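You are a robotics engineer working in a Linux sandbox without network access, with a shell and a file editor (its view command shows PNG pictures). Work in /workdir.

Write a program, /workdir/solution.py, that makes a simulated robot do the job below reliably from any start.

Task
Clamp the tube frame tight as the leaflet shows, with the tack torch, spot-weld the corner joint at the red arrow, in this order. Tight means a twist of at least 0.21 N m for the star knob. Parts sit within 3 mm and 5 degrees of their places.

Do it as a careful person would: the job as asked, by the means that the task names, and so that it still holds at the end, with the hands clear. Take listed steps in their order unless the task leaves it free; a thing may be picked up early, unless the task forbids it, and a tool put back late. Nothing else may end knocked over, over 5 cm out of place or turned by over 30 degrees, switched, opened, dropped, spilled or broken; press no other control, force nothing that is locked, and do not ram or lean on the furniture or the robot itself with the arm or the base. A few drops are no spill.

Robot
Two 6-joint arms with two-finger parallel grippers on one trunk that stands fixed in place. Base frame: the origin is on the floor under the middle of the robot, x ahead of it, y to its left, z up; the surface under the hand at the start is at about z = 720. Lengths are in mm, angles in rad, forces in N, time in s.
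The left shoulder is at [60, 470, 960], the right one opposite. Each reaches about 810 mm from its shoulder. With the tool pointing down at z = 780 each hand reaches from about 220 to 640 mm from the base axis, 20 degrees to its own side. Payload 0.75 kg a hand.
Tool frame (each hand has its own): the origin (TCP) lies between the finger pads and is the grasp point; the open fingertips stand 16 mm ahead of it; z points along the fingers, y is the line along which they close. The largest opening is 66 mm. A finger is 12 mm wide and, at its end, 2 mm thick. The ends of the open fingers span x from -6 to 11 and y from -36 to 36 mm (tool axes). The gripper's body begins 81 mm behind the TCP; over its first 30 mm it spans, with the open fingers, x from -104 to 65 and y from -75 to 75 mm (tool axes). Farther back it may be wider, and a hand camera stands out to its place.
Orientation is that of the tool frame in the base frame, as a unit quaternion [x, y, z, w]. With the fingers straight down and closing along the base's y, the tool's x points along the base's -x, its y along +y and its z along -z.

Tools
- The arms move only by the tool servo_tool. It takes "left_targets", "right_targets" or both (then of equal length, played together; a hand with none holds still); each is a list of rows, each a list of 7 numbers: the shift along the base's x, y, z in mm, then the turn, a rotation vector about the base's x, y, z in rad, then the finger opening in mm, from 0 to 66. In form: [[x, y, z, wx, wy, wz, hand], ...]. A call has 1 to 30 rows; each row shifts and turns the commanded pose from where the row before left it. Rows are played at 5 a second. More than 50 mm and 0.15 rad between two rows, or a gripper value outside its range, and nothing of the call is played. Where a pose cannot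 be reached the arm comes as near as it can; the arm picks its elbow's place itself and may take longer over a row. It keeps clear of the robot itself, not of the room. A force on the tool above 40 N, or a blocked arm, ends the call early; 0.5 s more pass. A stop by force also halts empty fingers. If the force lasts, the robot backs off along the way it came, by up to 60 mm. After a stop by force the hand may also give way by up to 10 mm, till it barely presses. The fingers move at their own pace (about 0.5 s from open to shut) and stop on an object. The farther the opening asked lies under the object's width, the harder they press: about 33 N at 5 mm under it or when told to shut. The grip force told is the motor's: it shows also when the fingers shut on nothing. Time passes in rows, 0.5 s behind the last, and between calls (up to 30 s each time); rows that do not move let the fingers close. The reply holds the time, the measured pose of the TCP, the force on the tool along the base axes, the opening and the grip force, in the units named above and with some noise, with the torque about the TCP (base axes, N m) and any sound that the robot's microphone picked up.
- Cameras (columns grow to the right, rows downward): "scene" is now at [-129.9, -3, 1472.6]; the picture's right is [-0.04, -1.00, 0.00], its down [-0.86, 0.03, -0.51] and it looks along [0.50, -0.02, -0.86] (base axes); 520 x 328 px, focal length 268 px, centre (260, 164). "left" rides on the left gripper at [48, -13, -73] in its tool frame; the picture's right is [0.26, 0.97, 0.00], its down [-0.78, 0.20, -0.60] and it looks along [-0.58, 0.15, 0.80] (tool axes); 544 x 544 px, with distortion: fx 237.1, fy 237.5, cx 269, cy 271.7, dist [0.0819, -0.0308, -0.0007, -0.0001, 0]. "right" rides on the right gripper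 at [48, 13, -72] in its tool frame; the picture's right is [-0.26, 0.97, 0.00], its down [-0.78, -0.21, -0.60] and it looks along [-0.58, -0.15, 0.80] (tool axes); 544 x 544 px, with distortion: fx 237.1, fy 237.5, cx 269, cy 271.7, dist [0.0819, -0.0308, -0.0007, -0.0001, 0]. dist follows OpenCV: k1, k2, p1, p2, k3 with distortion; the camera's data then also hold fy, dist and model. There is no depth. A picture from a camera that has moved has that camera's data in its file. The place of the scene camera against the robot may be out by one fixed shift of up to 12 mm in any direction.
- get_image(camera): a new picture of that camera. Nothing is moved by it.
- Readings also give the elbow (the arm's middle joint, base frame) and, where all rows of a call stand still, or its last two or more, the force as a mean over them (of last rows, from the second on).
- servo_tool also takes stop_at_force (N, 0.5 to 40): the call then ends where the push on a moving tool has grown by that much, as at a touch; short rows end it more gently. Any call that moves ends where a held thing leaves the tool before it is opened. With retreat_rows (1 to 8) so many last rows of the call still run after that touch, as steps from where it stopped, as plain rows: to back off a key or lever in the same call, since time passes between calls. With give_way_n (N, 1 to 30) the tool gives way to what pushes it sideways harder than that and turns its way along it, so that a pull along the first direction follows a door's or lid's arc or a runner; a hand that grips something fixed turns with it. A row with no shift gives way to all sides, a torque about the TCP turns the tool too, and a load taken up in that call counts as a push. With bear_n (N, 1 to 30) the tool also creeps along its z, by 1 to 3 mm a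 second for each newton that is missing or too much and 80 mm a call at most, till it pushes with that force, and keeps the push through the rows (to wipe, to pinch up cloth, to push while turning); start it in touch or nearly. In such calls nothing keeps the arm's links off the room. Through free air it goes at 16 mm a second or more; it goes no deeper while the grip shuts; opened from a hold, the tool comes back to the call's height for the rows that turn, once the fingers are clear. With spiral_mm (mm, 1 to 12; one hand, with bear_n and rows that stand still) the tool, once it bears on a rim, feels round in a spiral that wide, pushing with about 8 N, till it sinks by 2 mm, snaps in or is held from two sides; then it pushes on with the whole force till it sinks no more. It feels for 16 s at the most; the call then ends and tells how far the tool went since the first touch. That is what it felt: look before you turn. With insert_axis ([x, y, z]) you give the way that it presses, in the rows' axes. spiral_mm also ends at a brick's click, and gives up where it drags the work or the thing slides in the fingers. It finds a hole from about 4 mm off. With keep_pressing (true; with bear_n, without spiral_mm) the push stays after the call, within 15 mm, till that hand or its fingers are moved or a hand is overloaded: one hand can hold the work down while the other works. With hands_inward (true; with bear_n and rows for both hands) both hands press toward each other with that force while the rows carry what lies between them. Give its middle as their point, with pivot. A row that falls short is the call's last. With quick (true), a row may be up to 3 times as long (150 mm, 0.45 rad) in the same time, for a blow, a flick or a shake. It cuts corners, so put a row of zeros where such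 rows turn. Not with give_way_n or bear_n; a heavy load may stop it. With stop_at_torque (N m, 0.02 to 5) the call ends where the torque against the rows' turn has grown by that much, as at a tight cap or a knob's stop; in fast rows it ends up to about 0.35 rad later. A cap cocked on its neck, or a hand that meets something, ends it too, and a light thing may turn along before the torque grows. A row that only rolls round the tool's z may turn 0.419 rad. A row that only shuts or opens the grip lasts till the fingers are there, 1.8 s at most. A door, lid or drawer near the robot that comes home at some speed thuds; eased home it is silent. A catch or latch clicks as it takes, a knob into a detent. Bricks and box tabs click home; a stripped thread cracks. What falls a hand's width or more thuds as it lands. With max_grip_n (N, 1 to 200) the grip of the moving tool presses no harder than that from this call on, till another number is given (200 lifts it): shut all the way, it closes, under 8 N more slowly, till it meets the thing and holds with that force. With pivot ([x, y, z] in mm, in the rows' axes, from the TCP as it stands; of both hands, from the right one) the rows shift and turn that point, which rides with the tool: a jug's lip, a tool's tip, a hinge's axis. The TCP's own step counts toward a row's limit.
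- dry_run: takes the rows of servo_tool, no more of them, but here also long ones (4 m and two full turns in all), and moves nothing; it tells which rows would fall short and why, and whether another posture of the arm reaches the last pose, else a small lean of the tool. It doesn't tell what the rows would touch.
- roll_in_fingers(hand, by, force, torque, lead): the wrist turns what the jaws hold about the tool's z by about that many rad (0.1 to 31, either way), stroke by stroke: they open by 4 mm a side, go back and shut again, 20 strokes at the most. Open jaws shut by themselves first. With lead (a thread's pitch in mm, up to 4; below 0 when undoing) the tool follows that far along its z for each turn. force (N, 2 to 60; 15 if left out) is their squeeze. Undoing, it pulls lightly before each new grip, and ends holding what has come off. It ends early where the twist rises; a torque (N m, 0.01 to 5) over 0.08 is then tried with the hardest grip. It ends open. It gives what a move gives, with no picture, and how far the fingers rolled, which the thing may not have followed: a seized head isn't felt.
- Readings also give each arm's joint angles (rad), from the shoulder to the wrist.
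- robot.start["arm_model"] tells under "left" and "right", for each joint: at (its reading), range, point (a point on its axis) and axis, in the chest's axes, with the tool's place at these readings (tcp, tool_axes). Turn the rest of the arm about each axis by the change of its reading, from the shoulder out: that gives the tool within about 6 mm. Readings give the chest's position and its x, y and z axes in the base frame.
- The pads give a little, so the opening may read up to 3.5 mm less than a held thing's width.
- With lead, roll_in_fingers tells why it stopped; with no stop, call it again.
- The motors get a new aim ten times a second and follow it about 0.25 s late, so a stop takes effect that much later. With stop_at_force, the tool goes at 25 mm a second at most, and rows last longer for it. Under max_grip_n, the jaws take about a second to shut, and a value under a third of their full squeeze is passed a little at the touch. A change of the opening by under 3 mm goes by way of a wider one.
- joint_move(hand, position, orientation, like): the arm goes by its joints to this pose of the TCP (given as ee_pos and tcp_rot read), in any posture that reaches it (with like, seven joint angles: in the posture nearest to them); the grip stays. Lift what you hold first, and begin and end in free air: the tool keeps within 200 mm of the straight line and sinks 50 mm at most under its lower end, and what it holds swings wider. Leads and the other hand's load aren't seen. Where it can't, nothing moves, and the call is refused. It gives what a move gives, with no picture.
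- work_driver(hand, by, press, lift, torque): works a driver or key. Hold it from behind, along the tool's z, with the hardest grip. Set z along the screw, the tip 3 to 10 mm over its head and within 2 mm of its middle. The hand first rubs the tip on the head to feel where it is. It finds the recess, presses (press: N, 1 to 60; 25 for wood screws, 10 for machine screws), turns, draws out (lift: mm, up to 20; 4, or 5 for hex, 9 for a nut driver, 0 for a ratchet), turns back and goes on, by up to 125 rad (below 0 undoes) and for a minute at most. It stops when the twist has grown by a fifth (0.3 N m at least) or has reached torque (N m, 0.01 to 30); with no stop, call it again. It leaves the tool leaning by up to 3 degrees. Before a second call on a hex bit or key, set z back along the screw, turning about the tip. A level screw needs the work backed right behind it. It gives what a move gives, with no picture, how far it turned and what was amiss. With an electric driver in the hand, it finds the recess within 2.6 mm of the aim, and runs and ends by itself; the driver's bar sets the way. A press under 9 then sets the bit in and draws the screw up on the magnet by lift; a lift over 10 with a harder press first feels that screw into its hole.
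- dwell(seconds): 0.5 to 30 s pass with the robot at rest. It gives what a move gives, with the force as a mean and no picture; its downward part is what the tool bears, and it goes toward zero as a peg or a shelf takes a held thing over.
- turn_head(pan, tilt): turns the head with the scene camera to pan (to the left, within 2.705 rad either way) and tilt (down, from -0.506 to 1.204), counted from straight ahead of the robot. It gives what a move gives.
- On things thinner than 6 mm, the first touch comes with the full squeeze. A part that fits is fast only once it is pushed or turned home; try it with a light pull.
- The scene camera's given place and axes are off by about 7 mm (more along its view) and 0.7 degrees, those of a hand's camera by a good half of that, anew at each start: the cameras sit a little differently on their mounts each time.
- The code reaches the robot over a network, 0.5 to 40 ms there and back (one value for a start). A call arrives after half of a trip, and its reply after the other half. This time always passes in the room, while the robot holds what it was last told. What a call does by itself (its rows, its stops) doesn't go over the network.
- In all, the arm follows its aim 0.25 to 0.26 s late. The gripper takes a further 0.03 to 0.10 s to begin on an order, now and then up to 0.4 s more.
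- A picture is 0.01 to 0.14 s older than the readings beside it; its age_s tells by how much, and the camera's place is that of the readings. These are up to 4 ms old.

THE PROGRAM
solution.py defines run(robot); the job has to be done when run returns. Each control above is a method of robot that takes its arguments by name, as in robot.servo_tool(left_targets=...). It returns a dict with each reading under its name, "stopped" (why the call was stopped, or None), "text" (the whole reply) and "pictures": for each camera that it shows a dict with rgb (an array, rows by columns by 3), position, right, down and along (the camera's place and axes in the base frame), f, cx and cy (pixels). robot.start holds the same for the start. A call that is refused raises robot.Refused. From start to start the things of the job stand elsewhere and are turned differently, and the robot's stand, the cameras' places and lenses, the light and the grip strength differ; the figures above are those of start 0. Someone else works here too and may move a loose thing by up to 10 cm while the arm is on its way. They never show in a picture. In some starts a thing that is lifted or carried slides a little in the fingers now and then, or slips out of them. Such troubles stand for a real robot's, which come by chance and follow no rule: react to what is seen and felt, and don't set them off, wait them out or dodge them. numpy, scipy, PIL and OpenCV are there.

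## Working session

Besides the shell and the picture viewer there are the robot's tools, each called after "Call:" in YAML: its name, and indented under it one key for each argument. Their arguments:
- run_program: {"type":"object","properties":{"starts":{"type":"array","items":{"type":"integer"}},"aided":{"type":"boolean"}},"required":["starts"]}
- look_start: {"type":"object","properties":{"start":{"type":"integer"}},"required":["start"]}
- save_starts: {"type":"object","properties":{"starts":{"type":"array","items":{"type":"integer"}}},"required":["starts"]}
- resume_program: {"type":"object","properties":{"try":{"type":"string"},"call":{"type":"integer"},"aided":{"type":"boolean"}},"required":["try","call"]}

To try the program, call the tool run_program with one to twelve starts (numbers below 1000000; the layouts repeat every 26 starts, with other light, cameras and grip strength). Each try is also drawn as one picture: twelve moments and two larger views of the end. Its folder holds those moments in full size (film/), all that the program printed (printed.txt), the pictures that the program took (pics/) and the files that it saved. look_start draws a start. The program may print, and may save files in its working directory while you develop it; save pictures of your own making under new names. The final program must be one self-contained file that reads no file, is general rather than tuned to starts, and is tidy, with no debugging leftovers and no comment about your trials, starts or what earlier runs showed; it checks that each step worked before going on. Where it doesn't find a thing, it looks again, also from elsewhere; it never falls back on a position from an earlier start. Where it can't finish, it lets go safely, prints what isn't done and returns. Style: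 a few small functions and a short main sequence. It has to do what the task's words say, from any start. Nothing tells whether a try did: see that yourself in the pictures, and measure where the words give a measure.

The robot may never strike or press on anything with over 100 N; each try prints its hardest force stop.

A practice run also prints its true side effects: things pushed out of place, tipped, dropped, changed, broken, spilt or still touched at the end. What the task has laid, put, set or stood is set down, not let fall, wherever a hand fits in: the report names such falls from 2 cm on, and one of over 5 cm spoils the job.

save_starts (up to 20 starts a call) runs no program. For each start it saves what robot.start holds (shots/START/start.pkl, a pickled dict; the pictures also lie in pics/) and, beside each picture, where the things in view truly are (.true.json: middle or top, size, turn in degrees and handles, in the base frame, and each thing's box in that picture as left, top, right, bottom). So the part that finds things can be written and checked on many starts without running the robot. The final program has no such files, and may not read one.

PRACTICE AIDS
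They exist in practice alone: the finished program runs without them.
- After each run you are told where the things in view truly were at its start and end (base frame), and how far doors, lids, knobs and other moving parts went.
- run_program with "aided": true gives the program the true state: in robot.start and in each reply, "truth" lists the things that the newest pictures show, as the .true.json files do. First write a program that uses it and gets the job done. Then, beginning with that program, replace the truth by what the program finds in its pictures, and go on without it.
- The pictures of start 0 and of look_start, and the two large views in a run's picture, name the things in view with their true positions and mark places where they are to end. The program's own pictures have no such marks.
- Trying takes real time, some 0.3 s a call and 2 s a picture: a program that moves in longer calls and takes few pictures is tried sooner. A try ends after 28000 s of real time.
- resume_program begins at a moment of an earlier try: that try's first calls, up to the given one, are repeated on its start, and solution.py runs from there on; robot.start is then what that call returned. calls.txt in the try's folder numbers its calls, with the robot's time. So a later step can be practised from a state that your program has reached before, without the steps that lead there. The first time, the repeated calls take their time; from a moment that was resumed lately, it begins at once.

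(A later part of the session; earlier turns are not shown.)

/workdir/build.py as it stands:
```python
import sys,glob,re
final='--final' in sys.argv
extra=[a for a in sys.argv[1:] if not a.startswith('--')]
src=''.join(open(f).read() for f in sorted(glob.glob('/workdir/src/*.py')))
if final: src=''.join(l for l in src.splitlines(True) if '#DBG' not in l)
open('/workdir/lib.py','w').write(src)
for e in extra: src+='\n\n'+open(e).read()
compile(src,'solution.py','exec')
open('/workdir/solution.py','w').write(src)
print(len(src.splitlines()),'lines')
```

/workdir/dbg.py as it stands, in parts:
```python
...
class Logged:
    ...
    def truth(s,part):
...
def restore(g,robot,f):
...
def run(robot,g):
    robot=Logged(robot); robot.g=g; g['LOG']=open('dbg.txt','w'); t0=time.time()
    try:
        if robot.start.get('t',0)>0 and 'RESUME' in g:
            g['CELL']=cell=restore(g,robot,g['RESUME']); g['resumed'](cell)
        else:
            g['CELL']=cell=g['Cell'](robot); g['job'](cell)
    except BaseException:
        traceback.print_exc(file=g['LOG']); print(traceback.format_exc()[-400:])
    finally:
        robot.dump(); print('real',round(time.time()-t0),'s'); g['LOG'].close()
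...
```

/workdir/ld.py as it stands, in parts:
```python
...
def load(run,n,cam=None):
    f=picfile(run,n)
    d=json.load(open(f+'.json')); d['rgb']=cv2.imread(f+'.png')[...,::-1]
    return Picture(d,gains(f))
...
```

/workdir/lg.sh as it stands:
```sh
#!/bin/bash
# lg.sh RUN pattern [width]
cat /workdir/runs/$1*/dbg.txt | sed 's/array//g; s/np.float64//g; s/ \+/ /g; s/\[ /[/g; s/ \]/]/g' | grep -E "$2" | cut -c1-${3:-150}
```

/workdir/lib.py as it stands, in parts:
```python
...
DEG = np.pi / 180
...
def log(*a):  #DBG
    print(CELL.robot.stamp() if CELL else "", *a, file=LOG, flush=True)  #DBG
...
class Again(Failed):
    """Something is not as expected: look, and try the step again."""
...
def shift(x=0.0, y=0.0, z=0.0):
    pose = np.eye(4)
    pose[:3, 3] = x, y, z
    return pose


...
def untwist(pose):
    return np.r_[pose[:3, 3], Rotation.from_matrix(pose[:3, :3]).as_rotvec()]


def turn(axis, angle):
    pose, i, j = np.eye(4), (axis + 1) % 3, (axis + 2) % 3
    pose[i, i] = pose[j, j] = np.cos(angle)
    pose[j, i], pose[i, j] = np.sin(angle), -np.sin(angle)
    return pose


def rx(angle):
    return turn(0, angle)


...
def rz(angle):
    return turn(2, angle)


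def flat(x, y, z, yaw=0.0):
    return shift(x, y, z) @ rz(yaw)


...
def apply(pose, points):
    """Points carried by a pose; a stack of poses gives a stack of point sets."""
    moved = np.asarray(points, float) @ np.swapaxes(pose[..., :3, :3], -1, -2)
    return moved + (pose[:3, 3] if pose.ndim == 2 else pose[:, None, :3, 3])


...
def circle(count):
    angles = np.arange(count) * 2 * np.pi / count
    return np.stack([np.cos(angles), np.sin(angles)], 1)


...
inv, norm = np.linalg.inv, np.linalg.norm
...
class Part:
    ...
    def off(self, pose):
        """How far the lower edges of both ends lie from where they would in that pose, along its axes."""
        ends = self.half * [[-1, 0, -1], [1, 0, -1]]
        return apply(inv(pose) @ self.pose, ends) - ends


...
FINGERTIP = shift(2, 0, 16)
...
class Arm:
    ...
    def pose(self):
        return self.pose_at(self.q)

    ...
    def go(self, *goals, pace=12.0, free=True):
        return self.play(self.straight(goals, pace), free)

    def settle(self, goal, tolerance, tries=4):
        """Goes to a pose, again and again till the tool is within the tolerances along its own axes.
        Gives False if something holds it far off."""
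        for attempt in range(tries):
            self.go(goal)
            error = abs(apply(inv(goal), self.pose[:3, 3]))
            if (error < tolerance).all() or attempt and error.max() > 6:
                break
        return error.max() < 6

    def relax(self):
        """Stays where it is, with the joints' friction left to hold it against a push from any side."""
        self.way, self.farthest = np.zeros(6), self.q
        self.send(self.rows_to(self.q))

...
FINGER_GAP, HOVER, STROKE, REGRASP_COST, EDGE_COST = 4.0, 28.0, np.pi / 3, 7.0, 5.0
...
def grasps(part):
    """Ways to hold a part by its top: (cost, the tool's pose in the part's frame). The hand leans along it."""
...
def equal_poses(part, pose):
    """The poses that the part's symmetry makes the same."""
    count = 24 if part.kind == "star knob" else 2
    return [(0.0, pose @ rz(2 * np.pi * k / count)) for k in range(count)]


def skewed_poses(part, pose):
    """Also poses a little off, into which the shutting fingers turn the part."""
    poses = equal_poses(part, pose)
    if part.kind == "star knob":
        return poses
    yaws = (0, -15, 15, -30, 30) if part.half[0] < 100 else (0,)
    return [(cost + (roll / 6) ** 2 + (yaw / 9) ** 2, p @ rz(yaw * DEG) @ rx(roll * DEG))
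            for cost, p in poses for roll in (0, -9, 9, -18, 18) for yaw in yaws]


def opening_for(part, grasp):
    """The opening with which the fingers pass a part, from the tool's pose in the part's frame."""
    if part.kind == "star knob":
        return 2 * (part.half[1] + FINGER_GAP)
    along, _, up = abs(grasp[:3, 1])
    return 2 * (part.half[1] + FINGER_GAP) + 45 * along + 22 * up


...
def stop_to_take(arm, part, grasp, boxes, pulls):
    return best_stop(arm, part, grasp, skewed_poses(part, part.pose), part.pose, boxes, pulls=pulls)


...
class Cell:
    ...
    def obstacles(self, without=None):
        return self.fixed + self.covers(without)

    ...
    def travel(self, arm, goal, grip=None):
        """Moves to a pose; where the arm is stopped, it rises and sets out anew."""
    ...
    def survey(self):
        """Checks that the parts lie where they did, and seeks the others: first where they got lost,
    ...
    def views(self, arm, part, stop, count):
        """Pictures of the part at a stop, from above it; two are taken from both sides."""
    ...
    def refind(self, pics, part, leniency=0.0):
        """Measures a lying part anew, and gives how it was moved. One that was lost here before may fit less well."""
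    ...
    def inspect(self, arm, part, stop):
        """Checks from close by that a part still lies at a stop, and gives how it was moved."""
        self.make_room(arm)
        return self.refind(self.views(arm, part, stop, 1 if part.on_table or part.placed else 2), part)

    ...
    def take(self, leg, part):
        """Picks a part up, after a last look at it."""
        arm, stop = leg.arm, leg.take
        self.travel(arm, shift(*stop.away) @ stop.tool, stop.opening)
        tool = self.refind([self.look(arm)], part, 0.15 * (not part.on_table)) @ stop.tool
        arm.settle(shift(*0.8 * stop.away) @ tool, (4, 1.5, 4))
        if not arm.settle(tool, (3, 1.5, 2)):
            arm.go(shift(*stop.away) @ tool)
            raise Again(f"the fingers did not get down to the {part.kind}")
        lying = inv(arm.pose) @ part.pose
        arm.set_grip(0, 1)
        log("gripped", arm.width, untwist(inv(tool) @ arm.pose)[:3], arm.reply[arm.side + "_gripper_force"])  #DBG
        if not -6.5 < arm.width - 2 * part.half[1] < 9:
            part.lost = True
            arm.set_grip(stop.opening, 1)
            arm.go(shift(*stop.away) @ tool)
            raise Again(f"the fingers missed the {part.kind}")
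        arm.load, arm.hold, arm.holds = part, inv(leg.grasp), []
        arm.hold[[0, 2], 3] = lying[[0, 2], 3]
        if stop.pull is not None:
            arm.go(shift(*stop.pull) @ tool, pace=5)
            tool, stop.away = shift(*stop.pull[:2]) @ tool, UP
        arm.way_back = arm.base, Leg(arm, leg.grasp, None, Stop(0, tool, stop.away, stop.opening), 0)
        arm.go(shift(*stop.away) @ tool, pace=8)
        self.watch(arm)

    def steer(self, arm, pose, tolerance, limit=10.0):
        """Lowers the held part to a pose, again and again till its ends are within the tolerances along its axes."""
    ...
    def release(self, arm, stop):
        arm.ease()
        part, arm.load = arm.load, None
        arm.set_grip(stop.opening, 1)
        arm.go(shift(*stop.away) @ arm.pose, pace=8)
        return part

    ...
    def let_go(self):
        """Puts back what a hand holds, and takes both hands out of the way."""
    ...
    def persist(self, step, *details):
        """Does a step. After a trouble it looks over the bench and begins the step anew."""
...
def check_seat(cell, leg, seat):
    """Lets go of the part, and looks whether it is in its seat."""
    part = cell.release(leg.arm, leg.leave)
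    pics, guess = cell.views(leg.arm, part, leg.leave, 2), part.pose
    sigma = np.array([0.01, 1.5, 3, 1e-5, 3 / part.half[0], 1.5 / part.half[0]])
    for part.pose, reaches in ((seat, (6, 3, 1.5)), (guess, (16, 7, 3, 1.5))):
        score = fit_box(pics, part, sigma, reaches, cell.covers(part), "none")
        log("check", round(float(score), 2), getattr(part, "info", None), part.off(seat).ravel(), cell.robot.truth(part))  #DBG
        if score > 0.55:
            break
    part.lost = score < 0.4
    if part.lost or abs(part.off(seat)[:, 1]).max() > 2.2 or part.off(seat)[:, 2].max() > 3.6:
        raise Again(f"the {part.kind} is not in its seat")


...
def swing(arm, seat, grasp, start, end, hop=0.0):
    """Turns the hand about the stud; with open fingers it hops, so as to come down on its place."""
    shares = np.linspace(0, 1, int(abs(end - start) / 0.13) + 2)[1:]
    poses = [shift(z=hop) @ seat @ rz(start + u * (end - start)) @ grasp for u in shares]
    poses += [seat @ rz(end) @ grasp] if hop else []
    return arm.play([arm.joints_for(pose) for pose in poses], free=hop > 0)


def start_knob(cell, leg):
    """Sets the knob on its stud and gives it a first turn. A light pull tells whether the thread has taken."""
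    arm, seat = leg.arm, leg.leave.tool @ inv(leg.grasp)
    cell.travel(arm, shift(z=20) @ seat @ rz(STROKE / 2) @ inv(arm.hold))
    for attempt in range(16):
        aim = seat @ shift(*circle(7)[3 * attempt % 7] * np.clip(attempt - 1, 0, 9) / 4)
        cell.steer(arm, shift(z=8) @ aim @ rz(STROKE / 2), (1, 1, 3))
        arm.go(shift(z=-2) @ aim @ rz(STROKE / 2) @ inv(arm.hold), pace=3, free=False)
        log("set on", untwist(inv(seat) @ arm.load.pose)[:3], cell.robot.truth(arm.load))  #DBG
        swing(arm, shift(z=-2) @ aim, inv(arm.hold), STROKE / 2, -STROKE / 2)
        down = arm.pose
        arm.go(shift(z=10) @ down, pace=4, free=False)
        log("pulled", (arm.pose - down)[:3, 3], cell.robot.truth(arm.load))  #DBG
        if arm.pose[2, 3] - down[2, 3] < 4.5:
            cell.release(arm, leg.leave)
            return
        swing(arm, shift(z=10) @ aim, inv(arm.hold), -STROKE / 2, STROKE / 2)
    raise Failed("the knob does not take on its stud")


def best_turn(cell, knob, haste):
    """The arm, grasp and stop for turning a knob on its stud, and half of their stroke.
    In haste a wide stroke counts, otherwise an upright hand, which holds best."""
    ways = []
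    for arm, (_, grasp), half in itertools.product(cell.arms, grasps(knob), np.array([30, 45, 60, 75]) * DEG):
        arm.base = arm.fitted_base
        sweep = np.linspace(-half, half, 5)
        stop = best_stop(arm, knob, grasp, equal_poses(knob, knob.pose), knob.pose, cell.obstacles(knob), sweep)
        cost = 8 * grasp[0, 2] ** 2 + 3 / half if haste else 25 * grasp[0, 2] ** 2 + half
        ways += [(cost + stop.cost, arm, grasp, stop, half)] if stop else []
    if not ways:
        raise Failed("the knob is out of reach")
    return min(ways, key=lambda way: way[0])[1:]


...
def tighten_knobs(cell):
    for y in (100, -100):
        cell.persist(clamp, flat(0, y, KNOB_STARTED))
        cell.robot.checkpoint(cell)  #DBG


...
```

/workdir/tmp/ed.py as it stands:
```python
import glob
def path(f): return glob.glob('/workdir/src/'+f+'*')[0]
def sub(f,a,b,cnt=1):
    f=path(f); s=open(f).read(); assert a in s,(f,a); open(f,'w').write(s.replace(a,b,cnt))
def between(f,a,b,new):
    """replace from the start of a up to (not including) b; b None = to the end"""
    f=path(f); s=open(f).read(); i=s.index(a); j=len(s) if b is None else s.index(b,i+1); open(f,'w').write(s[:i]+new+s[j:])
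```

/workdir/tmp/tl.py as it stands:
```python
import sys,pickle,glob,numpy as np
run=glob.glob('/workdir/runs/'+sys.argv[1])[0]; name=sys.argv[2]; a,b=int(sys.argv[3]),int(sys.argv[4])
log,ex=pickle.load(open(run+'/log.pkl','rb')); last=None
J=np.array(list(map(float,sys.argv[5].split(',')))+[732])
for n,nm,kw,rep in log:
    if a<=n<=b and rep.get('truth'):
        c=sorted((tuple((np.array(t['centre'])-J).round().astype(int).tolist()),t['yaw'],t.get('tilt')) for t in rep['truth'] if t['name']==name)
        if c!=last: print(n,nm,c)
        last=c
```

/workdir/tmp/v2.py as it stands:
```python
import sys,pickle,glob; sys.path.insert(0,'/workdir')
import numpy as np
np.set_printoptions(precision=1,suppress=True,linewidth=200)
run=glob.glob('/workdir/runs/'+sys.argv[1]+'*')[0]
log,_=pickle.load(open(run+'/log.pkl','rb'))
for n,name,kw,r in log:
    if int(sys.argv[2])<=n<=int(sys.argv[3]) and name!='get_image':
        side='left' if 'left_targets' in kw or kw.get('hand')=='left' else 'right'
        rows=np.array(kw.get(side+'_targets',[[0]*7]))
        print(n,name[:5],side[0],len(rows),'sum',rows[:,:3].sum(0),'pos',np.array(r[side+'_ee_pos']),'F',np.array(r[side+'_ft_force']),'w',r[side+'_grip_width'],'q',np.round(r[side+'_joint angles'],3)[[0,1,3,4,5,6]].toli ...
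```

```bash
cd /workdir/tmp; cat > e1.py <<'E'
from ed import *
sub('f_','return self.refind(self.views(arm, part, stop, 1 if part.on_table or part.placed else 2), part)',
 'level = part.on_table or part.placed or part.kind == "star knob"\n        return self.refind(self.views(arm, part, stop, 1 if level else 2), part)')
between('d_','    def settle(','    def relax(','''    def settle(self, goal, tolerance, back=None):
        """Goes to a pose, again and again till the tool is within the tolerances along its own axes;
        where it has sunk too low, by way of the shift `back`. Gives False if something holds it far off."""
        for attempt in range(5):
            low = attempt and back is not None and self.pose[2, 3] < goal[2, 3] - 1
            self.go(*[shift(*back) @ goal] if low else [], goal)
            error = abs(apply(inv(goal), self.pose[:3, 3]))
            if (error < tolerance).all() or attempt and error.max() > 6:
                break
        return error.max() < 6

''')
sub('f_','if not arm.settle(tool, (3, 1.5, 2)):','if not arm.settle(tool, (3, 1.5, 2), stop.away / 4):')
sub('g_','''        if score > 0.55:
            break
    part.lost = score < 0.4
    if part.lost or abs''','''        if score > 0.75:
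            break
    part.lost = score < 0.4
    if score < 0.75 or abs''')
between('h_','def start_knob','def best_turn','''def start_knob(cell, leg):
    """Sets the knob on its stud and gives it a first turn. A light pull tells whether the thread has taken.
    If it will not take, the knob is laid down, to be taken anew."""
    arm, seat = leg.arm, leg.leave.tool @ inv(leg.grasp)
    cell.travel(arm, shift(z=20) @ seat @ rz(STROKE / 2) @ inv(arm.hold))
    for attempt in range(9):
        aim = seat @ shift(*circle(7)[3 * attempt % 7] * max(attempt - 1, 0) / 3)
        pressed = shift(z=-2 - min(attempt, 4)) @ aim
        cell.steer(arm, shift(z=8) @ aim @ rz(STROKE / 2), (1, 1, 3))
        arm.go(pressed @ rz(STROKE / 2) @ inv(arm.hold), pace=3, free=False)
        log("set on", untwist(inv(seat) @ arm.load.pose)[:3], cell.robot.truth(arm.load))  #DBG
        swing(arm, pressed, inv(arm.hold), STROKE / 2, -STROKE / 2)
        down = arm.pose
        arm.go(shift(z=10) @ down, pace=4, free=False)
        log("pulled", (arm.pose - down)[:3, 3], cell.robot.truth(arm.load))  #DBG
        if arm.pose[2, 3] - down[2, 3] < 4.5:
            cell.release(arm, leg.leave)
            return
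        swing(arm, shift(z=10) @ aim, inv(arm.hold), -STROKE / 2, STROKE / 2)
    raise Again("the knob does not take on its stud")


''')
E
python3 e1.py; cd ..; python3 build.py; cat > tmp/r1.py <<'E'
import sys; sys.path.insert(0,'/workdir')
import lib, dbg, numpy as np, time
from lib import *
class R: start={}
cell=dbg.restore(lib.__dict__,R(),'/workdir/runs/062_start215/state_546.pkl')
part=next(p for p in cell.parts if p.kind=='short tube' and not p.placed)
for a in cell.arms: a.base=a.fitted_base
boxes=cell.obstacles(part)
print([ (b[0][:3,3].round()) for b in cell.fixtures])
def can(x,y,yaw):
    part.pose=flat(x,y,-2,yaw*DEG)
    c=[(cost+s.cost) for cost,g in grasps(part) for s in [stop_to_take(cell.right,part,g,boxes,[])] if s]
    return min(c) if c else 0
for x in (230,254,270):
    print(x,[round(can(x,-179,yaw)) for yaw in range(1,180,15)],flush=True)
E
time python3 tmp/r1.py
```

```text
1932 lines
[array([   0., -100.,   20.]), array([  0., 100.,  20.]), array([  63., -421.,   -9.]), array([  14., -421.,   37.]), array([ 114., -422.,   37.]), array([180.,  69.,   9.]), array([187.,  71.,  35.])]
230 [9, 6, 6, 9, 12, 20, 0, 0, 0, 32, 20, 12]
254 [33, 24, 21, 24, 33, 0, 0, 0, 0, 0, 0, 0]
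270 [0, 0, 0, 0, 0, 0, 0, 0, 0, 0, 0, 0]
real	0m7.249s
user	0m7.290s
sys	0m0.082s
```

```bash
cd /workdir; ./lg.sh 062_start195 "LEG star|set on|pulled|refind star|watch|gripped|down|steer" 170 | awk -F'[[ ]' '$2>498' | head -40
```

```text
[501 786s] refind star knob [0.84 0.81 0.81 -0.06 -0.06] (24, 24, 0, 0) [-0.35 0.29 0. 0. -0. -0.] T-err [-0.35 0.29 0.] yaw -77.0 tilt 0/0.0
[503 788s] refind star knob [0.84 0.81 0.81 -0.06 -0.06] (24, 24, 0, 0) [0.2 0.18 -0. -0. 0. 0.] T-err [-0.16 0.47 -0.] yaw -77.0 tilt 0/0.0
[506 791s] gripped 31.5 [-2.71 0.36 -1.3] 21.1
[508 793s] watch 0 1 0.84 (24, 24, 0, 0) [-1.42 0.44 -0.05 -0. -0.08 -0.] T-err [-0.02 0.55 0.59] yaw -32.2 tilt 1/0.2
[510 800s] watch 0 1 0.84 (24, 24, 0, 0) [0.06 -0. 0.04 0. 0.08 -0.] T-err [0.16 -0.21 0.17] yaw -32.5 tilt 1/0.6
[512 801s] watch 0 1 0.84 (24, 24, 0, 0) [0.05 -0. 0.02 0. 0.13 -0.] T-err [-0.03 0.08 0.31] yaw -31.9 tilt 1/0.2
[512 801s] steer [1. -1.07 -1.64 1. -1.04 -1.74]
[513 802s] down [1.7 -1.02 0.05 1.7 -0.86 -0.12]
[516 806s] LEG star knob [0. 100.] from [-58. -50. 30.] left s 0.0 lean -10.0 cost [0.7 0.51 0.1] True
[523 827s] refind star knob [0.83 0.81 0.8 0.23 0.27] (48, 16, 0, 0) [2.46 -1.31 -4.13 0. -2.87 -0.05] T-err [-1.46 -0.69 -4.13] yaw -32.0 tilt 0/2.9
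[525 829s] refind star knob [0.84 0.81 0.81 -0.06 0.4] (24, 11, 0, 0) [0.35 -0.67 -0. -0. 0. 0.] T-err [-1.81 -0.02 -4.11] yaw -32.0 tilt 0/2.9
[530 834s] gripped 31.3 [-0.77 -1.16 2.01] 21.2
[532 836s] watch 0 1 0.84 (24, 24, 0, 0) [1.19 1. 0.05 -0. 0.1 0.] T-err [-2.05 -0.99 -4.63] yaw -33.2 tilt 1/2.8
[536 846s] watch 0 1 0.84 (24, 24, 0, 0) [0.02 -0. -0.06 0. 0.2 -0.] T-err [1.43 0.97 -5.04] yaw -33.3 tilt 4/0.6
[536 846s] steer [1.3 0.35 -0.91 1.3 0.2 -1.17]
[537 847s] steer [1.95 2.05 1.17 1.95 2.11 1.23]
[538 849s] steer [0.91 0.83 0.73 0.91 0.8 0.7]
[539 850s] set on [0.15 1.04 -1.6] T-err [1.84 0.63 -4.6] yaw -33.0 tilt 3/0.2
[541 854s] pulled [-0.74 -1.19 9.38] T-err [0.47 -0.95 -5.08] yaw -33.0 tilt 3/0.2
[544 858s] watch 0 1 0.84 (24, 24, 0, 0) [0.05 -0. -0.05 0. 0.22 -0.] T-err [2.26 1.03 -4.52] yaw -33.3 tilt 3/0.2
[544 858s] steer [-0.47 -1.08 0.48 -0.47 -1.22 0.47]
[545 859s] steer [0.21 -1.44 -0.23 0.21 -1.38 -0.26]
[546 861s] steer [-1.2 0.08 -1.19 -1.2 0.15 -1.16]
[547 862s] set on [-0.36 -0.32 -1.3] T-err [1.52 1.03 -5.3] yaw -32.8 tilt 3/0.2
[549 866s] pulled [-0.15 -0.71 11.48] T-err [0.54 -0.88 -4.75] yaw -33.0 tilt 3/0.1
[552 870s] watch 0 1 0.84 (24, 24, 0, 0) [0.07 -0. -0.03 -0. 0.19 -0.] T-err [2.02 0.3 -4.89] yaw -32.9 tilt 3/0.5
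[552 870s] steer [-0.18 0.56 -0.75 -0.18 0.6 -1.01]
[553 871s] set on [1.24 0.48 -1.42] T-err [1.22 0.46 -5.42] yaw -32.7 tilt 3/0.4
[555 875s] pulled [0.57 -1.28 11.87] T-err [1.2 -1.12 -4.91] yaw -33.1 tilt 1/0.7
[558 879s] watch 0 1 0.84 (24, 24, 0, 0) [-0.09 -0. -0.12 0. 0.03 -0.] T-err [2.07 0.75 -4.85] yaw -33.1 tilt 2/0.2
[558 879s] steer [-0.27 0.32 -0.85 -0.27 0.27 -0.84]
[559 881s] set on [-0.88 0.15 -1.05] T-err [1.49 0.73 -5.05] yaw -32.9 tilt 2/0.3
[561 885s] pulled [1.68 -2.27 12.47] T-err [0.92 -1.08 -5.23] yaw -33.0 tilt 1/0.9
[564 889s] watch 0 1 0.84 (24, 24, 0, 0) [-0.04 -0. -0.13 0. 0.05 -0.] T-err [1.53 0.42 -4.38] yaw -33.2 tilt 2/0.6
[564 889s] steer [1.26 0.12 1.49 1.26 0.03 1.76]
[565 890s] steer [-0.53 -0.16 -2.28 -0.53 -0.18 -2.32]
[566 892s] set on [-2.3 -1.59 -1.14] T-err [1.25 0.5 -5.14] yaw -33.0 tilt 2/0.7
[568 896s] pulled [0.94 -0.76 12.95] T-err [1.05 -0.8 -4.97] yaw -32.6 tilt 2/0.7
[571 900s] watch 0 1 0.84 (24, 24, 0, 0) [0. -0. -0.21 0. 0.11 -0.] T-err [1.3 0.53 -4.27] yaw -33.0 tilt 2/0.1
[571 900s] steer [1.42 -0.19 0.73 1.42 -0.2 0.74]
```

```bash
cd /workdir/tmp; cat > e1.py <<'E'
from ed import *
sub('e_','yaws = (0, -15, 15, -30, 30) if part.half[0] < 100 else (0,)','yaws = (0, -15, 15, -30, 30, -45, 45)[:{160: 1, 79.5: 5, 39.5: 7}[part.half[0]]]')
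E
python3 e1.py; cd ..; python3 build.py; sed -i 's/for x in (230,254,270)/for x in (215,230,242,254,262)/' tmp/r1.py; time python3 tmp/r1.py
```

```text
1932 lines
[array([   0., -100.,   20.]), array([  0., 100.,  20.]), array([  63., -421.,   -9.]), array([  14., -421.,   37.]), array([ 114., -422.,   37.]), array([180.,  69.,   9.]), array([187.,  71.,  35.])]
215 [6, 3, 3, 6, 9, 16, 25, 39, 42, 27, 18, 9]
230 [9, 6, 6, 9, 12, 20, 34, 0, 46, 32, 20, 12]
242 [10, 7, 7, 10, 16, 25, 39, 0, 0, 38, 25, 16]
254 [33, 24, 21, 24, 33, 48, 0, 0, 0, 0, 0, 48]
262 [0, 0, 0, 0, 0, 0, 0, 0, 0, 0, 0, 0]
real	0m17.671s
user	0m17.790s
sys	0m0.036s
```

```bash
cd /workdir; python3 - <<'E'
s=open('dbg.py').read()
s=s.replace("""            g['CELL']=cell=restore(g,robot,g['RESUME']); g['resumed'](cell)""","""            f=g['RESUME']
            if isinstance(f,dict): f=f[min(f,key=lambda t:abs(t-robot.start['t']))]
            g['FROM']=f; g['CELL']=cell=restore(g,robot,f); g['resumed'](cell)""")
open('dbg.py','w').write(s)
E
grep -h CHECKPOINT runs/062_start187/dbg.txt | grep " 373"; grep -h CHECKPOINT runs/062_start215/dbg.txt | grep " 546"; grep -h CHECKPOINT runs/062_start195/dbg.txt | grep " 498"; grep -h CHECKPOINT runs/062_start197/dbg.txt | grep " 568"; tail -2 runs/062_start187/calls.txt; grep -E "^37[3-7] " runs/062_start187/calls.txt; grep -E "^54[5-9] " runs/062_start215/calls.txt; grep -E "^(49[7-9]|50[0-2]) " runs/062_start195/calls.txt
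```

```text
[373 610s] CHECKPOINT 373 t 610.3
[546 984s] CHECKPOINT 546 t 984.3
[498 775s] CHECKPOINT 498 t 775.0
[568 948s] CHECKPOINT 568 t 948.1
919 1603.1 s get_image
920 1606.7 s servo_tool
373 610.3 s get_image
374 617.2 s servo_tool
375 620.7 s servo_tool
376 620.7 s get_image
377 622.8 s servo_tool
545 984.3 s servo_tool
546 984.3 s get_image
547 994.9 s servo_tool
548 996.4 s servo_tool
549 996.5 s get_image
497 775.0 s servo_tool
498 775.0 s get_image
499 783.1 s servo_tool
500 786.4 s servo_tool
501 786.4 s get_image
502 788.5 s servo_tool
```

```bash
cd /workdir; cat > exp/r3.py <<'E'
RESUME={610.3:'/workdir/runs/062_start187/state_373.pkl',984.3:'/workdir/runs/062_start215/state_546.pkl',775.0:'/workdir/runs/062_start195/state_498.pkl'}
def resumed(cell):
    if '187' in FROM:
        part=next(p for p in cell.parts if p.placed and p.kind=='short tube'); part.placed=False
        part.pose=part.pose@shift(0,-1.8,-1.5)
        cell.survey()
        cell.persist(fill_seats,7)
    if '215' in FROM:
        cell.survey()
        cell.persist(fill_seats,12)
    if '195' in FROM:
        tighten_knobs(cell)
    cell.let_go()
E
python3 build.py exp/r3.py
```

```text
1947 lines
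```

Call:
resume_program:
  try: "062_start187"
  call: 373
  aided: true

```text
start 187: the program ran to its end; ended at 662 s after 33 calls; force stops 5, the hardest at 40 N; side effects: none; picture: runs/063_start187/film.png
truly, at the start (base frame, mm): long tube middle [535.0, 204.0, 730.0], turned -1.0 degrees; long tube middle [503.0, 251.0, 730.0], turned -1.0 degrees; cross tube middle [399.0, 299.0, 730.0], turned 0.0 degrees; cross tube middle [596.0, 293.0, 730.0], turned -1.0 degrees; cross tube middle [390.0, 346.0, 730.0], turned 2.0 degrees; cross tube middle [595.0, 384.0, 730.0], turned -172.0 degrees; short tube middle [373.0, -240.0, 730.0], turned 17.0 degrees; short tube middle [351.0, -313.0, 730.0], turned -4.0 degrees; short tube middle [477.0, -229.0, 730.0], turned -10.0 degrees; short tube middle [498.0, -299.0, 730.0], turned 6.0 degrees; short tube middle [641.0, -142.0, 730.0], turned -13.0 degrees; short tube middle [575.0, -332.0, 730.0], turned -93.0 degrees; clamp bar middle [469.0, 489.0, 725.0], turned 159.0 degrees; star knob middle [356.0, -400.0, 730.0], turned 38.0 degrees; star knob middle [474.0, -352.0, 730.0], turned 93.0 degrees; tack torch middle [497.0, -430.0, 800.0], turned 180.0 degrees
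truly, at the end (base frame, mm): long tube middle [375.0, -10.0, 742.0], turned -90.0 degrees; long tube middle [555.0, -10.0, 742.0], turned -90.0 degrees; cross tube middle [466.0, -160.0, 742.0], turned 180.0 degrees; cross tube middle [464.0, 140.0, 742.0], turned 0.0 degrees; cross tube middle [466.0, -60.0, 742.0], turned 180.0 degrees; cross tube middle [465.0, 40.0, 742.0], turned 180.0 degrees; short tube middle [373.0, -240.0, 730.0], turned 17.0 degrees; short tube middle [351.0, -313.0, 730.0], turned -4.0 degrees; short tube middle [477.0, -229.0, 730.0], turned -10.0 degrees; short tube middle [498.0, -299.0, 730.0], turned 6.0 degrees; short tube middle [500.0, 91.0, 742.0], turned -90.0 degrees; short tube middle [575.0, -332.0, 730.0], turned -93.0 degrees; clamp bar middle [469.0, 489.0, 725.0], turned 159.0 degrees; star knob middle [356.0, -400.0, 730.0], turned 38.0 degrees; star knob middle [474.0, -352.0, 730.0], turned 93.0 degrees; tack torch middle [497.0, -430.0, 800.0], turned 180.0 degrees
real 49 s
```

```bash
cd /workdir; ./lg.sh 063 "." 170 | head -50
```

```text
[2 615s] survey [('tac', 61, -419, 90, -1), ('cla', 5, 497, -7, 159), ('sho', 109, -320, -2, 87), ('sho', -114, -304, -2, -4), ('sho', -91, -231, -2, 16), ('sho', 33, -29
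[2 615s] LEG short tube [35. 100.] from [37. 100. 8.] left s 12.0 lean -20.0 cost [5.3 2.28 2.07] True
[6 626s] refind short tube [0.72 0.62 0.68 0.03 0.11] (120, 77, 16, 2) [0.01 0.03 0.47 0. -0.21 -0.41] T-err [2.77 1.01 -4.03] yaw -0.4 tilt 59/0.2
[6 626s] take ((1.9), ([0., 0., 28.]), None)
[8 629s] refind short tube [0.84 0.81 0.81 0.29 -0.06] (54, 47, 8, 0) [-0. -1.53 -0. -0. -0. -0.17] T-err [4.3 0.99 -4.03] yaw -0.6 tilt 59/0.2
[13 634s] gripped 18.8 [0.31 2.96 0.56] 30.0
[15 635s] watch 0 1 0.84 (32, 31, 0, 0) [0. -0.16 -0. 0. -0.08 0.35] T-err [-0.27 0.54 -1.58] yaw -0.5 tilt 89/1.1
[17 637s] watch 0 1 1.0 (32, 32, 8, 8) [-0.6 0. -0.03 -0. -0.64 0.] T-err [-1. -0.33 -1.89] yaw 0.0 tilt 89/1.0
[19 639s] watch 0 1 1.0 (32, 32, 8, 8) [-0.62 0. -0.07 -0. -0.27 0.] T-err [-0.35 -0.59 -1.22] yaw -0.5 tilt 88/7.1
[19 639s] steer [2.52 3.94 -3.28 2.52 3.18 -3.69]
[20 640s] steer [1.63 0.31 -1.76 1.63 0.67 -1.51]
[21 646s] wiggle [-1.8 -5. 6.49 -1.8 -5.14 6.25]
[22 647s] wiggle [-2.01 -3.66 6.51 -2.01 -3.72 5.59]
[23 648s] wiggle [-1.66 0.96 3.68 -1.66 0.65 3.29]
[24 649s] press [-0.61 1.01 1.22 -0.61 0.67 0.81]
[25 649s] watch 0 1 0.84 (32, 32, 0, 0) [-0. 0. 0. -0. -0.96 0.] T-err [0.4 0.46 -1.39] yaw -0.3 tilt 91/0.9
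[25 649s] in? [0.5 0.66 1.48 0.5 0.22 1.74]
[32 657s] check 0.84 (135, 135, 0, 0) [0. -0.15 -0.76 0. -0. -0.74] T-err [0.08 -1. -0.75] yaw 0.1 tilt 90/0.0
```

Call:
resume_program:
  try: "062_start215"
  call: 546
  aided: true

```text
start 215: the program ran to its end; ended at 1064 s after 26 calls; force stops 0; side effects: none; picture: runs/064_start215/film.png
truly, at the start (base frame, mm): long tube middle [600.0, 211.0, 730.0], turned -173.0 degrees; long tube middle [548.0, 281.0, 730.0], turned 2.0 degrees; cross tube middle [420.0, 337.0, 730.0], turned -2.0 degrees; cross tube middle [621.0, 335.0, 730.0], turned 3.0 degrees; cross tube middle [427.0, 394.0, 730.0], turned -2.0 degrees; cross tube middle [650.0, 377.0, 730.0], turned -1.0 degrees; short tube middle [386.0, -216.0, 730.0], turned -4.0 degrees; short tube middle [427.0, -274.0, 730.0], turned -9.0 degrees; short tube middle [533.0, -259.0, 730.0], turned 175.0 degrees; short tube middle [490.0, -339.0, 730.0], turned 152.0 degrees; short tube middle [685.0, -232.0, 730.0], turned -28.0 degrees; short tube middle [639.0, -333.0, 730.0], turned -28.0 degrees; clamp bar middle [588.0, 503.0, 725.0], turned -156.0 degrees; star knob middle [454.0, -415.0, 730.0], turned -165.0 degrees; star knob middle [384.0, -366.0, 730.0], turned -161.0 degrees; tack torch middle [548.0, -430.0, 800.0], turned -180.0 degrees
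truly, at the end (base frame, mm): long tube middle [425.0, -10.0, 742.0], turned 90.0 degrees; long tube middle [605.0, -9.0, 742.0], turned -90.0 degrees; cross tube middle [516.0, -160.0, 742.0], turned 180.0 degrees; cross tube middle [516.0, 141.0, 742.0], turned 0.0 degrees; cross tube middle [516.0, 41.0, 742.0], turned 0.0 degrees; cross tube middle [516.0, -60.0, 742.0], turned 0.0 degrees; short tube middle [550.0, 91.0, 742.0], turned -90.0 degrees; short tube middle [550.0, -111.0, 742.0], turned -90.0 degrees; short tube middle [480.0, 91.0, 742.0], turned 90.0 degrees; short tube middle [480.0, -111.0, 742.0], turned -90.0 degrees; short tube middle [772.0, -168.0, 730.0], turned -110.0 degrees; short tube middle [550.0, -11.0, 742.0], turned 90.0 degrees; clamp bar middle [588.0, 503.0, 725.0], turned -156.0 degrees; star knob middle [454.0, -415.0, 730.0], turned -165.0 degrees; star knob middle [384.0, -366.0, 730.0], turned -161.0 degrees; tack torch middle [548.0, -430.0, 800.0], turned -180.0 degrees
Looking again: the fingers missed the short tube.
Looking again: no short tube is within reach.
Looking again: no short tube is within reach.
Looking again: no short tube is within reach.
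Looking again: no short tube is within reach.
Looking again: no short tube is within reach.
Looking again: no short tube is within reach.
Looking again: no short tube is within reach.
Looking again: no short tube is within reach.
Looking again: no short tube is within reach.
rkdir/dbg.py", line 61, in run
    g['FROM']=f; g['CELL']=cell=restore(g,robot,f); g['resumed'](cell)
                                                    ~~~~~~~~~~~~^^^^^^
  File "solution.py", line 1944, in resumed
    cell.persist(fill_seats,12)
    ~~~~~~~~~~~~^^^^^^^^^^^^^^^
  File "solution.py", line 1550, in persist
    raise Failed("too many troubles")
<run_path>.Failed: too many troubles

real 102 s
```

```bash
cd /workdir; ./lg.sh 064 "." 190 | head -20; python3 tmp/v2.py 064_start215 3 14;  python3 tmp/tl.py 064_start215 'short tube' 0 30 515,-10 | sed 's/\[.*((35, 101, 10), -90.0, 0),//'| cut -c1-250; python3 show.py -1,2 64:215 5 7
```

```text
[2 989s] survey [('tac', 64, -421, 90, 0), ('cla', 71, 511, -7, 23), ('sta', -131, -356, -2, 0), ('sta', -61, -405, -2, 0), ('sho', 254, -178, -1, 76)]
[2 989s] LEG short tube [-35. 0.] from [254. -178. -1.] right s -32.0 lean 47.0 cost [57.73 41.99 0.65] [-65. -125. 30.]
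[4 999s] refind short tube [1. 0.97 0.97 0.94 -0.] (81, 75, 24, 1) [-0.47 1. -0.62 0. -0.15 -1.57] T-err [-0.5 -0.49 -0.] yaw 0.2 tilt 0/0.0
[4 999s] take ((33.0), ([0., 0., 28.]), None)
[6 1001s] refind short tube [1. 0.97 0.97 0.73 -0.] (81, 78, 24, 1) [0.31 -0.15 0. 0. 0. -0.2] T-err [-0.26 -0.23 -0.] yaw -0.0 tilt 0/0.0
[9 1004s] gripped 0.0 [-1.72 -0.12 -0.31] 22.1
[11 1008s] AGAIN the fingers missed the short tube
[17 1019s] found 2 short tube [257.36 -158.65 -2.54] 2.51 False False T-err [0.36 -0.65 -0.54] yaw 0.1 tilt 0/0.1
[17 1019s] survey [('tac', 64, -421, 90, 0), ('cla', 71, 511, -7, 23), ('sta', -131, -356, -2, 0), ('sta', -61, -405, -2, 0), ('sho', 257, -159, -3, 70)]
[17 1019s] AGAIN no short tube is within reach
[19 1030s] survey [('tac', 64, -421, 90, 0), ('cla', 71, 511, -7, 23), ('sta', -131, -356, -2, 0), ('sta', -61, -405, -2, 0), ('sho', 259, -158, -3, 70)]
[19 1030s] AGAIN no short tube is within reach
[20 1030s] survey [('tac', 64, -421, 90, 0), ('cla', 71, 511, -7, 23), ('sta', -131, -356, -2, 0), ('sta', -61, -405, -2, 0), ('sho', 259, -158, -3, 70)]
[20 1030s] AGAIN no short tube is within reach
[21 1030s] survey [('tac', 64, -421, 90, 0), ('cla', 71, 511, -7, 23), ('sta', -131, -356, -2, 0), ('sta', -61, -405, -2, 0), ('sho', 259, -158, -3, 71)]
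[21 1030s] AGAIN no short tube is within reach
[22 1030s] survey [('tac', 64, -421, 90, 0), ('cla', 71, 511, -7, 23), ('sta', -131, -356, -2, 0), ('sta', -61, -405, -2, 0), ('sho', 259, -158, -3, 71)]
[22 1030s] AGAIN no short tube is within reach
[23 1030s] survey [('tac', 64, -421, 90, 0), ('cla', 71, 511, -7, 23), ('sta', -131, -356, -2, 0), ('sta', -61, -405, -2, 0), ('sho', 259, -158, -3, 71)]
[23 1030s] AGAIN no short tube is within reach
3 servo r 20 sum [ 375.6  328.3 -108.9] pos [ 732.2 -206.1  824.6] F [-17.6  -8.1   4.5] w 65.8 q [0.407, 1.052, 0.867, -0.318, 0.386, -0.051] 
5 servo r 7 sum [  1.1  -3.8 -50.8] pos [ 730.9 -207.9  777.5] F [-3.6 -1.5  2.9] w 62.9 q [0.375, 1.138, 0.846, -0.04, 0.321, -0.201] 
7 servo r 2 sum [-0.7  2.9 -7.3] pos [ 729.3 -207.4  769. ] F [-18.7  -8.2   6. ] w 62.9 q [0.379, 1.152, 0.846, -0.049, 0.314, -0.187] 
8 servo r 3 sum [  1.2   0.2 -22.5] pos [ 730.2 -207.   746.6] F [-18.1  -7.5   6.8] w 62.9 q [0.379, 1.211, 0.803, -0.049, 0.3, -0.187] 
9 servo r 1 sum [0. 0. 0.] pos [ 731.8 -206.6  747.9] F [-11.4  -5.    6.1] w 0.0 q [0.379, 1.215, 0.791, -0.052, 0.305, -0.182] 
10 servo r 1 sum [0. 0. 0.] pos [ 732.4 -206.7  748.3] F [ 7.1  3.1 -1.3] w 63.4 q [0.379, 1.215, 0.791, -0.063, 0.3, -0.175] 
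11 servo r 5 sum [ 2.9  1.2 54.8] pos [ 729.3 -207.   769.5] F [ 6.6  3.2 -8.1] w 63.4 q [0.379, 1.159, 0.82, -0.051, 0.354, -0.182] 
12 servo r 19 sum [-377.7 -326.   136.2] pos [ 359.7 -528.7  939.3] F [10.4 -2.1 -0.1] w 66.0 q [-0.202, -0.093, 2.093, 0.014, 1.136, -0.25] 
14 servo r 16 sum [248.1 225.4 -72.1] pos [ 606.6 -303.4  869.5] F [-22.3  -8.5  -1.7] w 66.0 q [0.295, 0.899, 0.775, 0.003, 1.461, -0.408] 
1 servo_tool  ((253, -178, -2), -106.0, 0)]
9 servo_tool  ((257, -158, -2), -110.0, 0)]Traceback (most recent call last):
  File "/workdir/show.py", line 34, in <module>
    p=getpic(run,n,L); im=draw(p,L[n]['parts'] if n in L else [],k)
  File "/workdir/show.py", line 13, in getpic
    p=load(run,n)
  File "/workdir/ld.py", line 13, in load
    f=picfile(run,n)
  File "/workdir/ld.py", line 11, in picfile
    return _c[run][n][:-4]
           ~~~~~~~^^^
KeyError: 5
```

View /workdir/tmp/a.png

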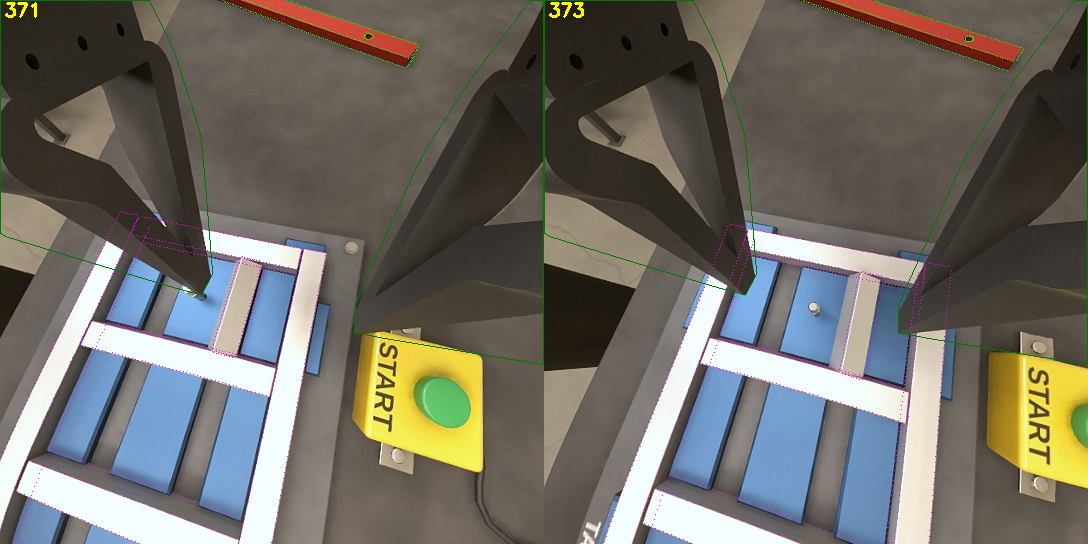

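```bash
cd /workdir/tmp; cat > e1.py <<'E'
from ed import *
between('e_','def skewed_poses','def opening_for','''def skewed_poses(part, grasp):
    """Also poses a little off, into which the shutting fingers turn the part about the grasp."""
    poses, pivot = equal_poses(part, part.pose), shift(x=(grasp @ FINGERTIP)[0, 3])
    if part.kind == "star knob":
        return poses
    widest = min(2 * (part.half[0] - abs(pivot[0, 3])), 45) if part.half[0] < 100 else 0
    return [(cost + (roll / 6) ** 2 + (yaw / 9) ** 2, pose @ pivot @ rz(yaw * DEG) @ rx(roll * DEG) @ inv(pivot))
            for cost, pose in poses for roll in (0, -9, 9, -18, 18) for yaw in range(-45, 46, 15) if abs(yaw) <= widest]


''')
sub('e_','skewed_poses(part, part.pose), part.pose','skewed_poses(part, grasp), part.pose')
sub('f_','lying = inv(arm.pose) @ part.pose','lying = inv(arm.pose) @ tool @ inv(leg.grasp)')
E
python3 e1.py; cd ..; python3 build.py; time python3 tmp/r1.py; grep -h "LEG" runs/06[12]*/dbg.txt runs/059*/dbg.txt | sed 's/.*cost \[ *//' | awk '{print int($2)}' | sort -n | uniq -c | tr '\n' ';'
```

```text
1932 lines
[array([   0., -100.,   20.]), array([  0., 100.,  20.]), array([  63., -421.,   -9.]), array([  14., -421.,   37.]), array([ 114., -422.,   37.]), array([180.,  69.,   9.]), array([187.,  71.,  35.])]
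215 [6, 3, 3, 6, 10, 19, 38, 0, 0, 45, 21, 10]
230 [9, 6, 6, 9, 13, 30, 0, 0, 0, 0, 0, 15]
242 [10, 7, 7, 11, 22, 0, 0, 0, 0, 0, 0, 0]
254 [0, 23, 21, 0, 0, 0, 0, 0, 0, 0, 0, 0]
262 [0, 0, 0, 0, 0, 0, 0, 0, 0, 0, 0, 0]
    440 0;     49 1;     40 2;      7 3;      5 4;      7 5;      2 6;      5 7;      1 10;      4 14;      2 16;      1 27;
real	0m14.613s
user	0m14.721s
sys	0m0.056s
```

```bash
cd /workdir; grep -n "def skewed_poses" -A 9 src/e_plan.py; grep -n "lying = " src/f_cell.py; cat build.py; ls runs | tail -3
```

```text
51:def skewed_poses(part, grasp):
52-    """Also poses a little off, into which the shutting fingers turn the part about the grasp."""
53-    poses, pivot = equal_poses(part, part.pose), shift(x=(grasp @ FINGERTIP)[0, 3])
54-    if part.kind == "star knob":
55-        return poses
56-    widest = min(2 * (part.half[0] - abs(pivot[0, 3])), 45) if part.half[0] < 100 else 0
57-    return [(cost + (roll / 6) ** 2 + (yaw / 9) ** 2, pose @ pivot @ rz(yaw * DEG) @ rx(roll * DEG) @ inv(pivot))
58-            for cost, pose in poses for roll in (0, -9, 9, -18, 18) for yaw in range(-45, 46, 15) if abs(yaw) <= widest]
59-
60-
271:        lying = inv(arm.pose) @ tool @ inv(leg.grasp)
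import sys,glob,re
final='--final' in sys.argv
extra=[a for a in sys.argv[1:] if not a.startswith('--')]
src=''.join(open(f).read() for f in sorted(glob.glob('/workdir/src/*.py')))
if final: src=''.join(l for l in src.splitlines(True) if '#DBG' not in l)
open('/workdir/lib.py','w').write(src)
for e in extra: src+='\n\n'+open(e).read()
compile(src,'solution.py','exec')
open('/workdir/solution.py','w').write(src)
print(len(src.splitlines()),'lines')
062_start228
063_start187
064_start215
```

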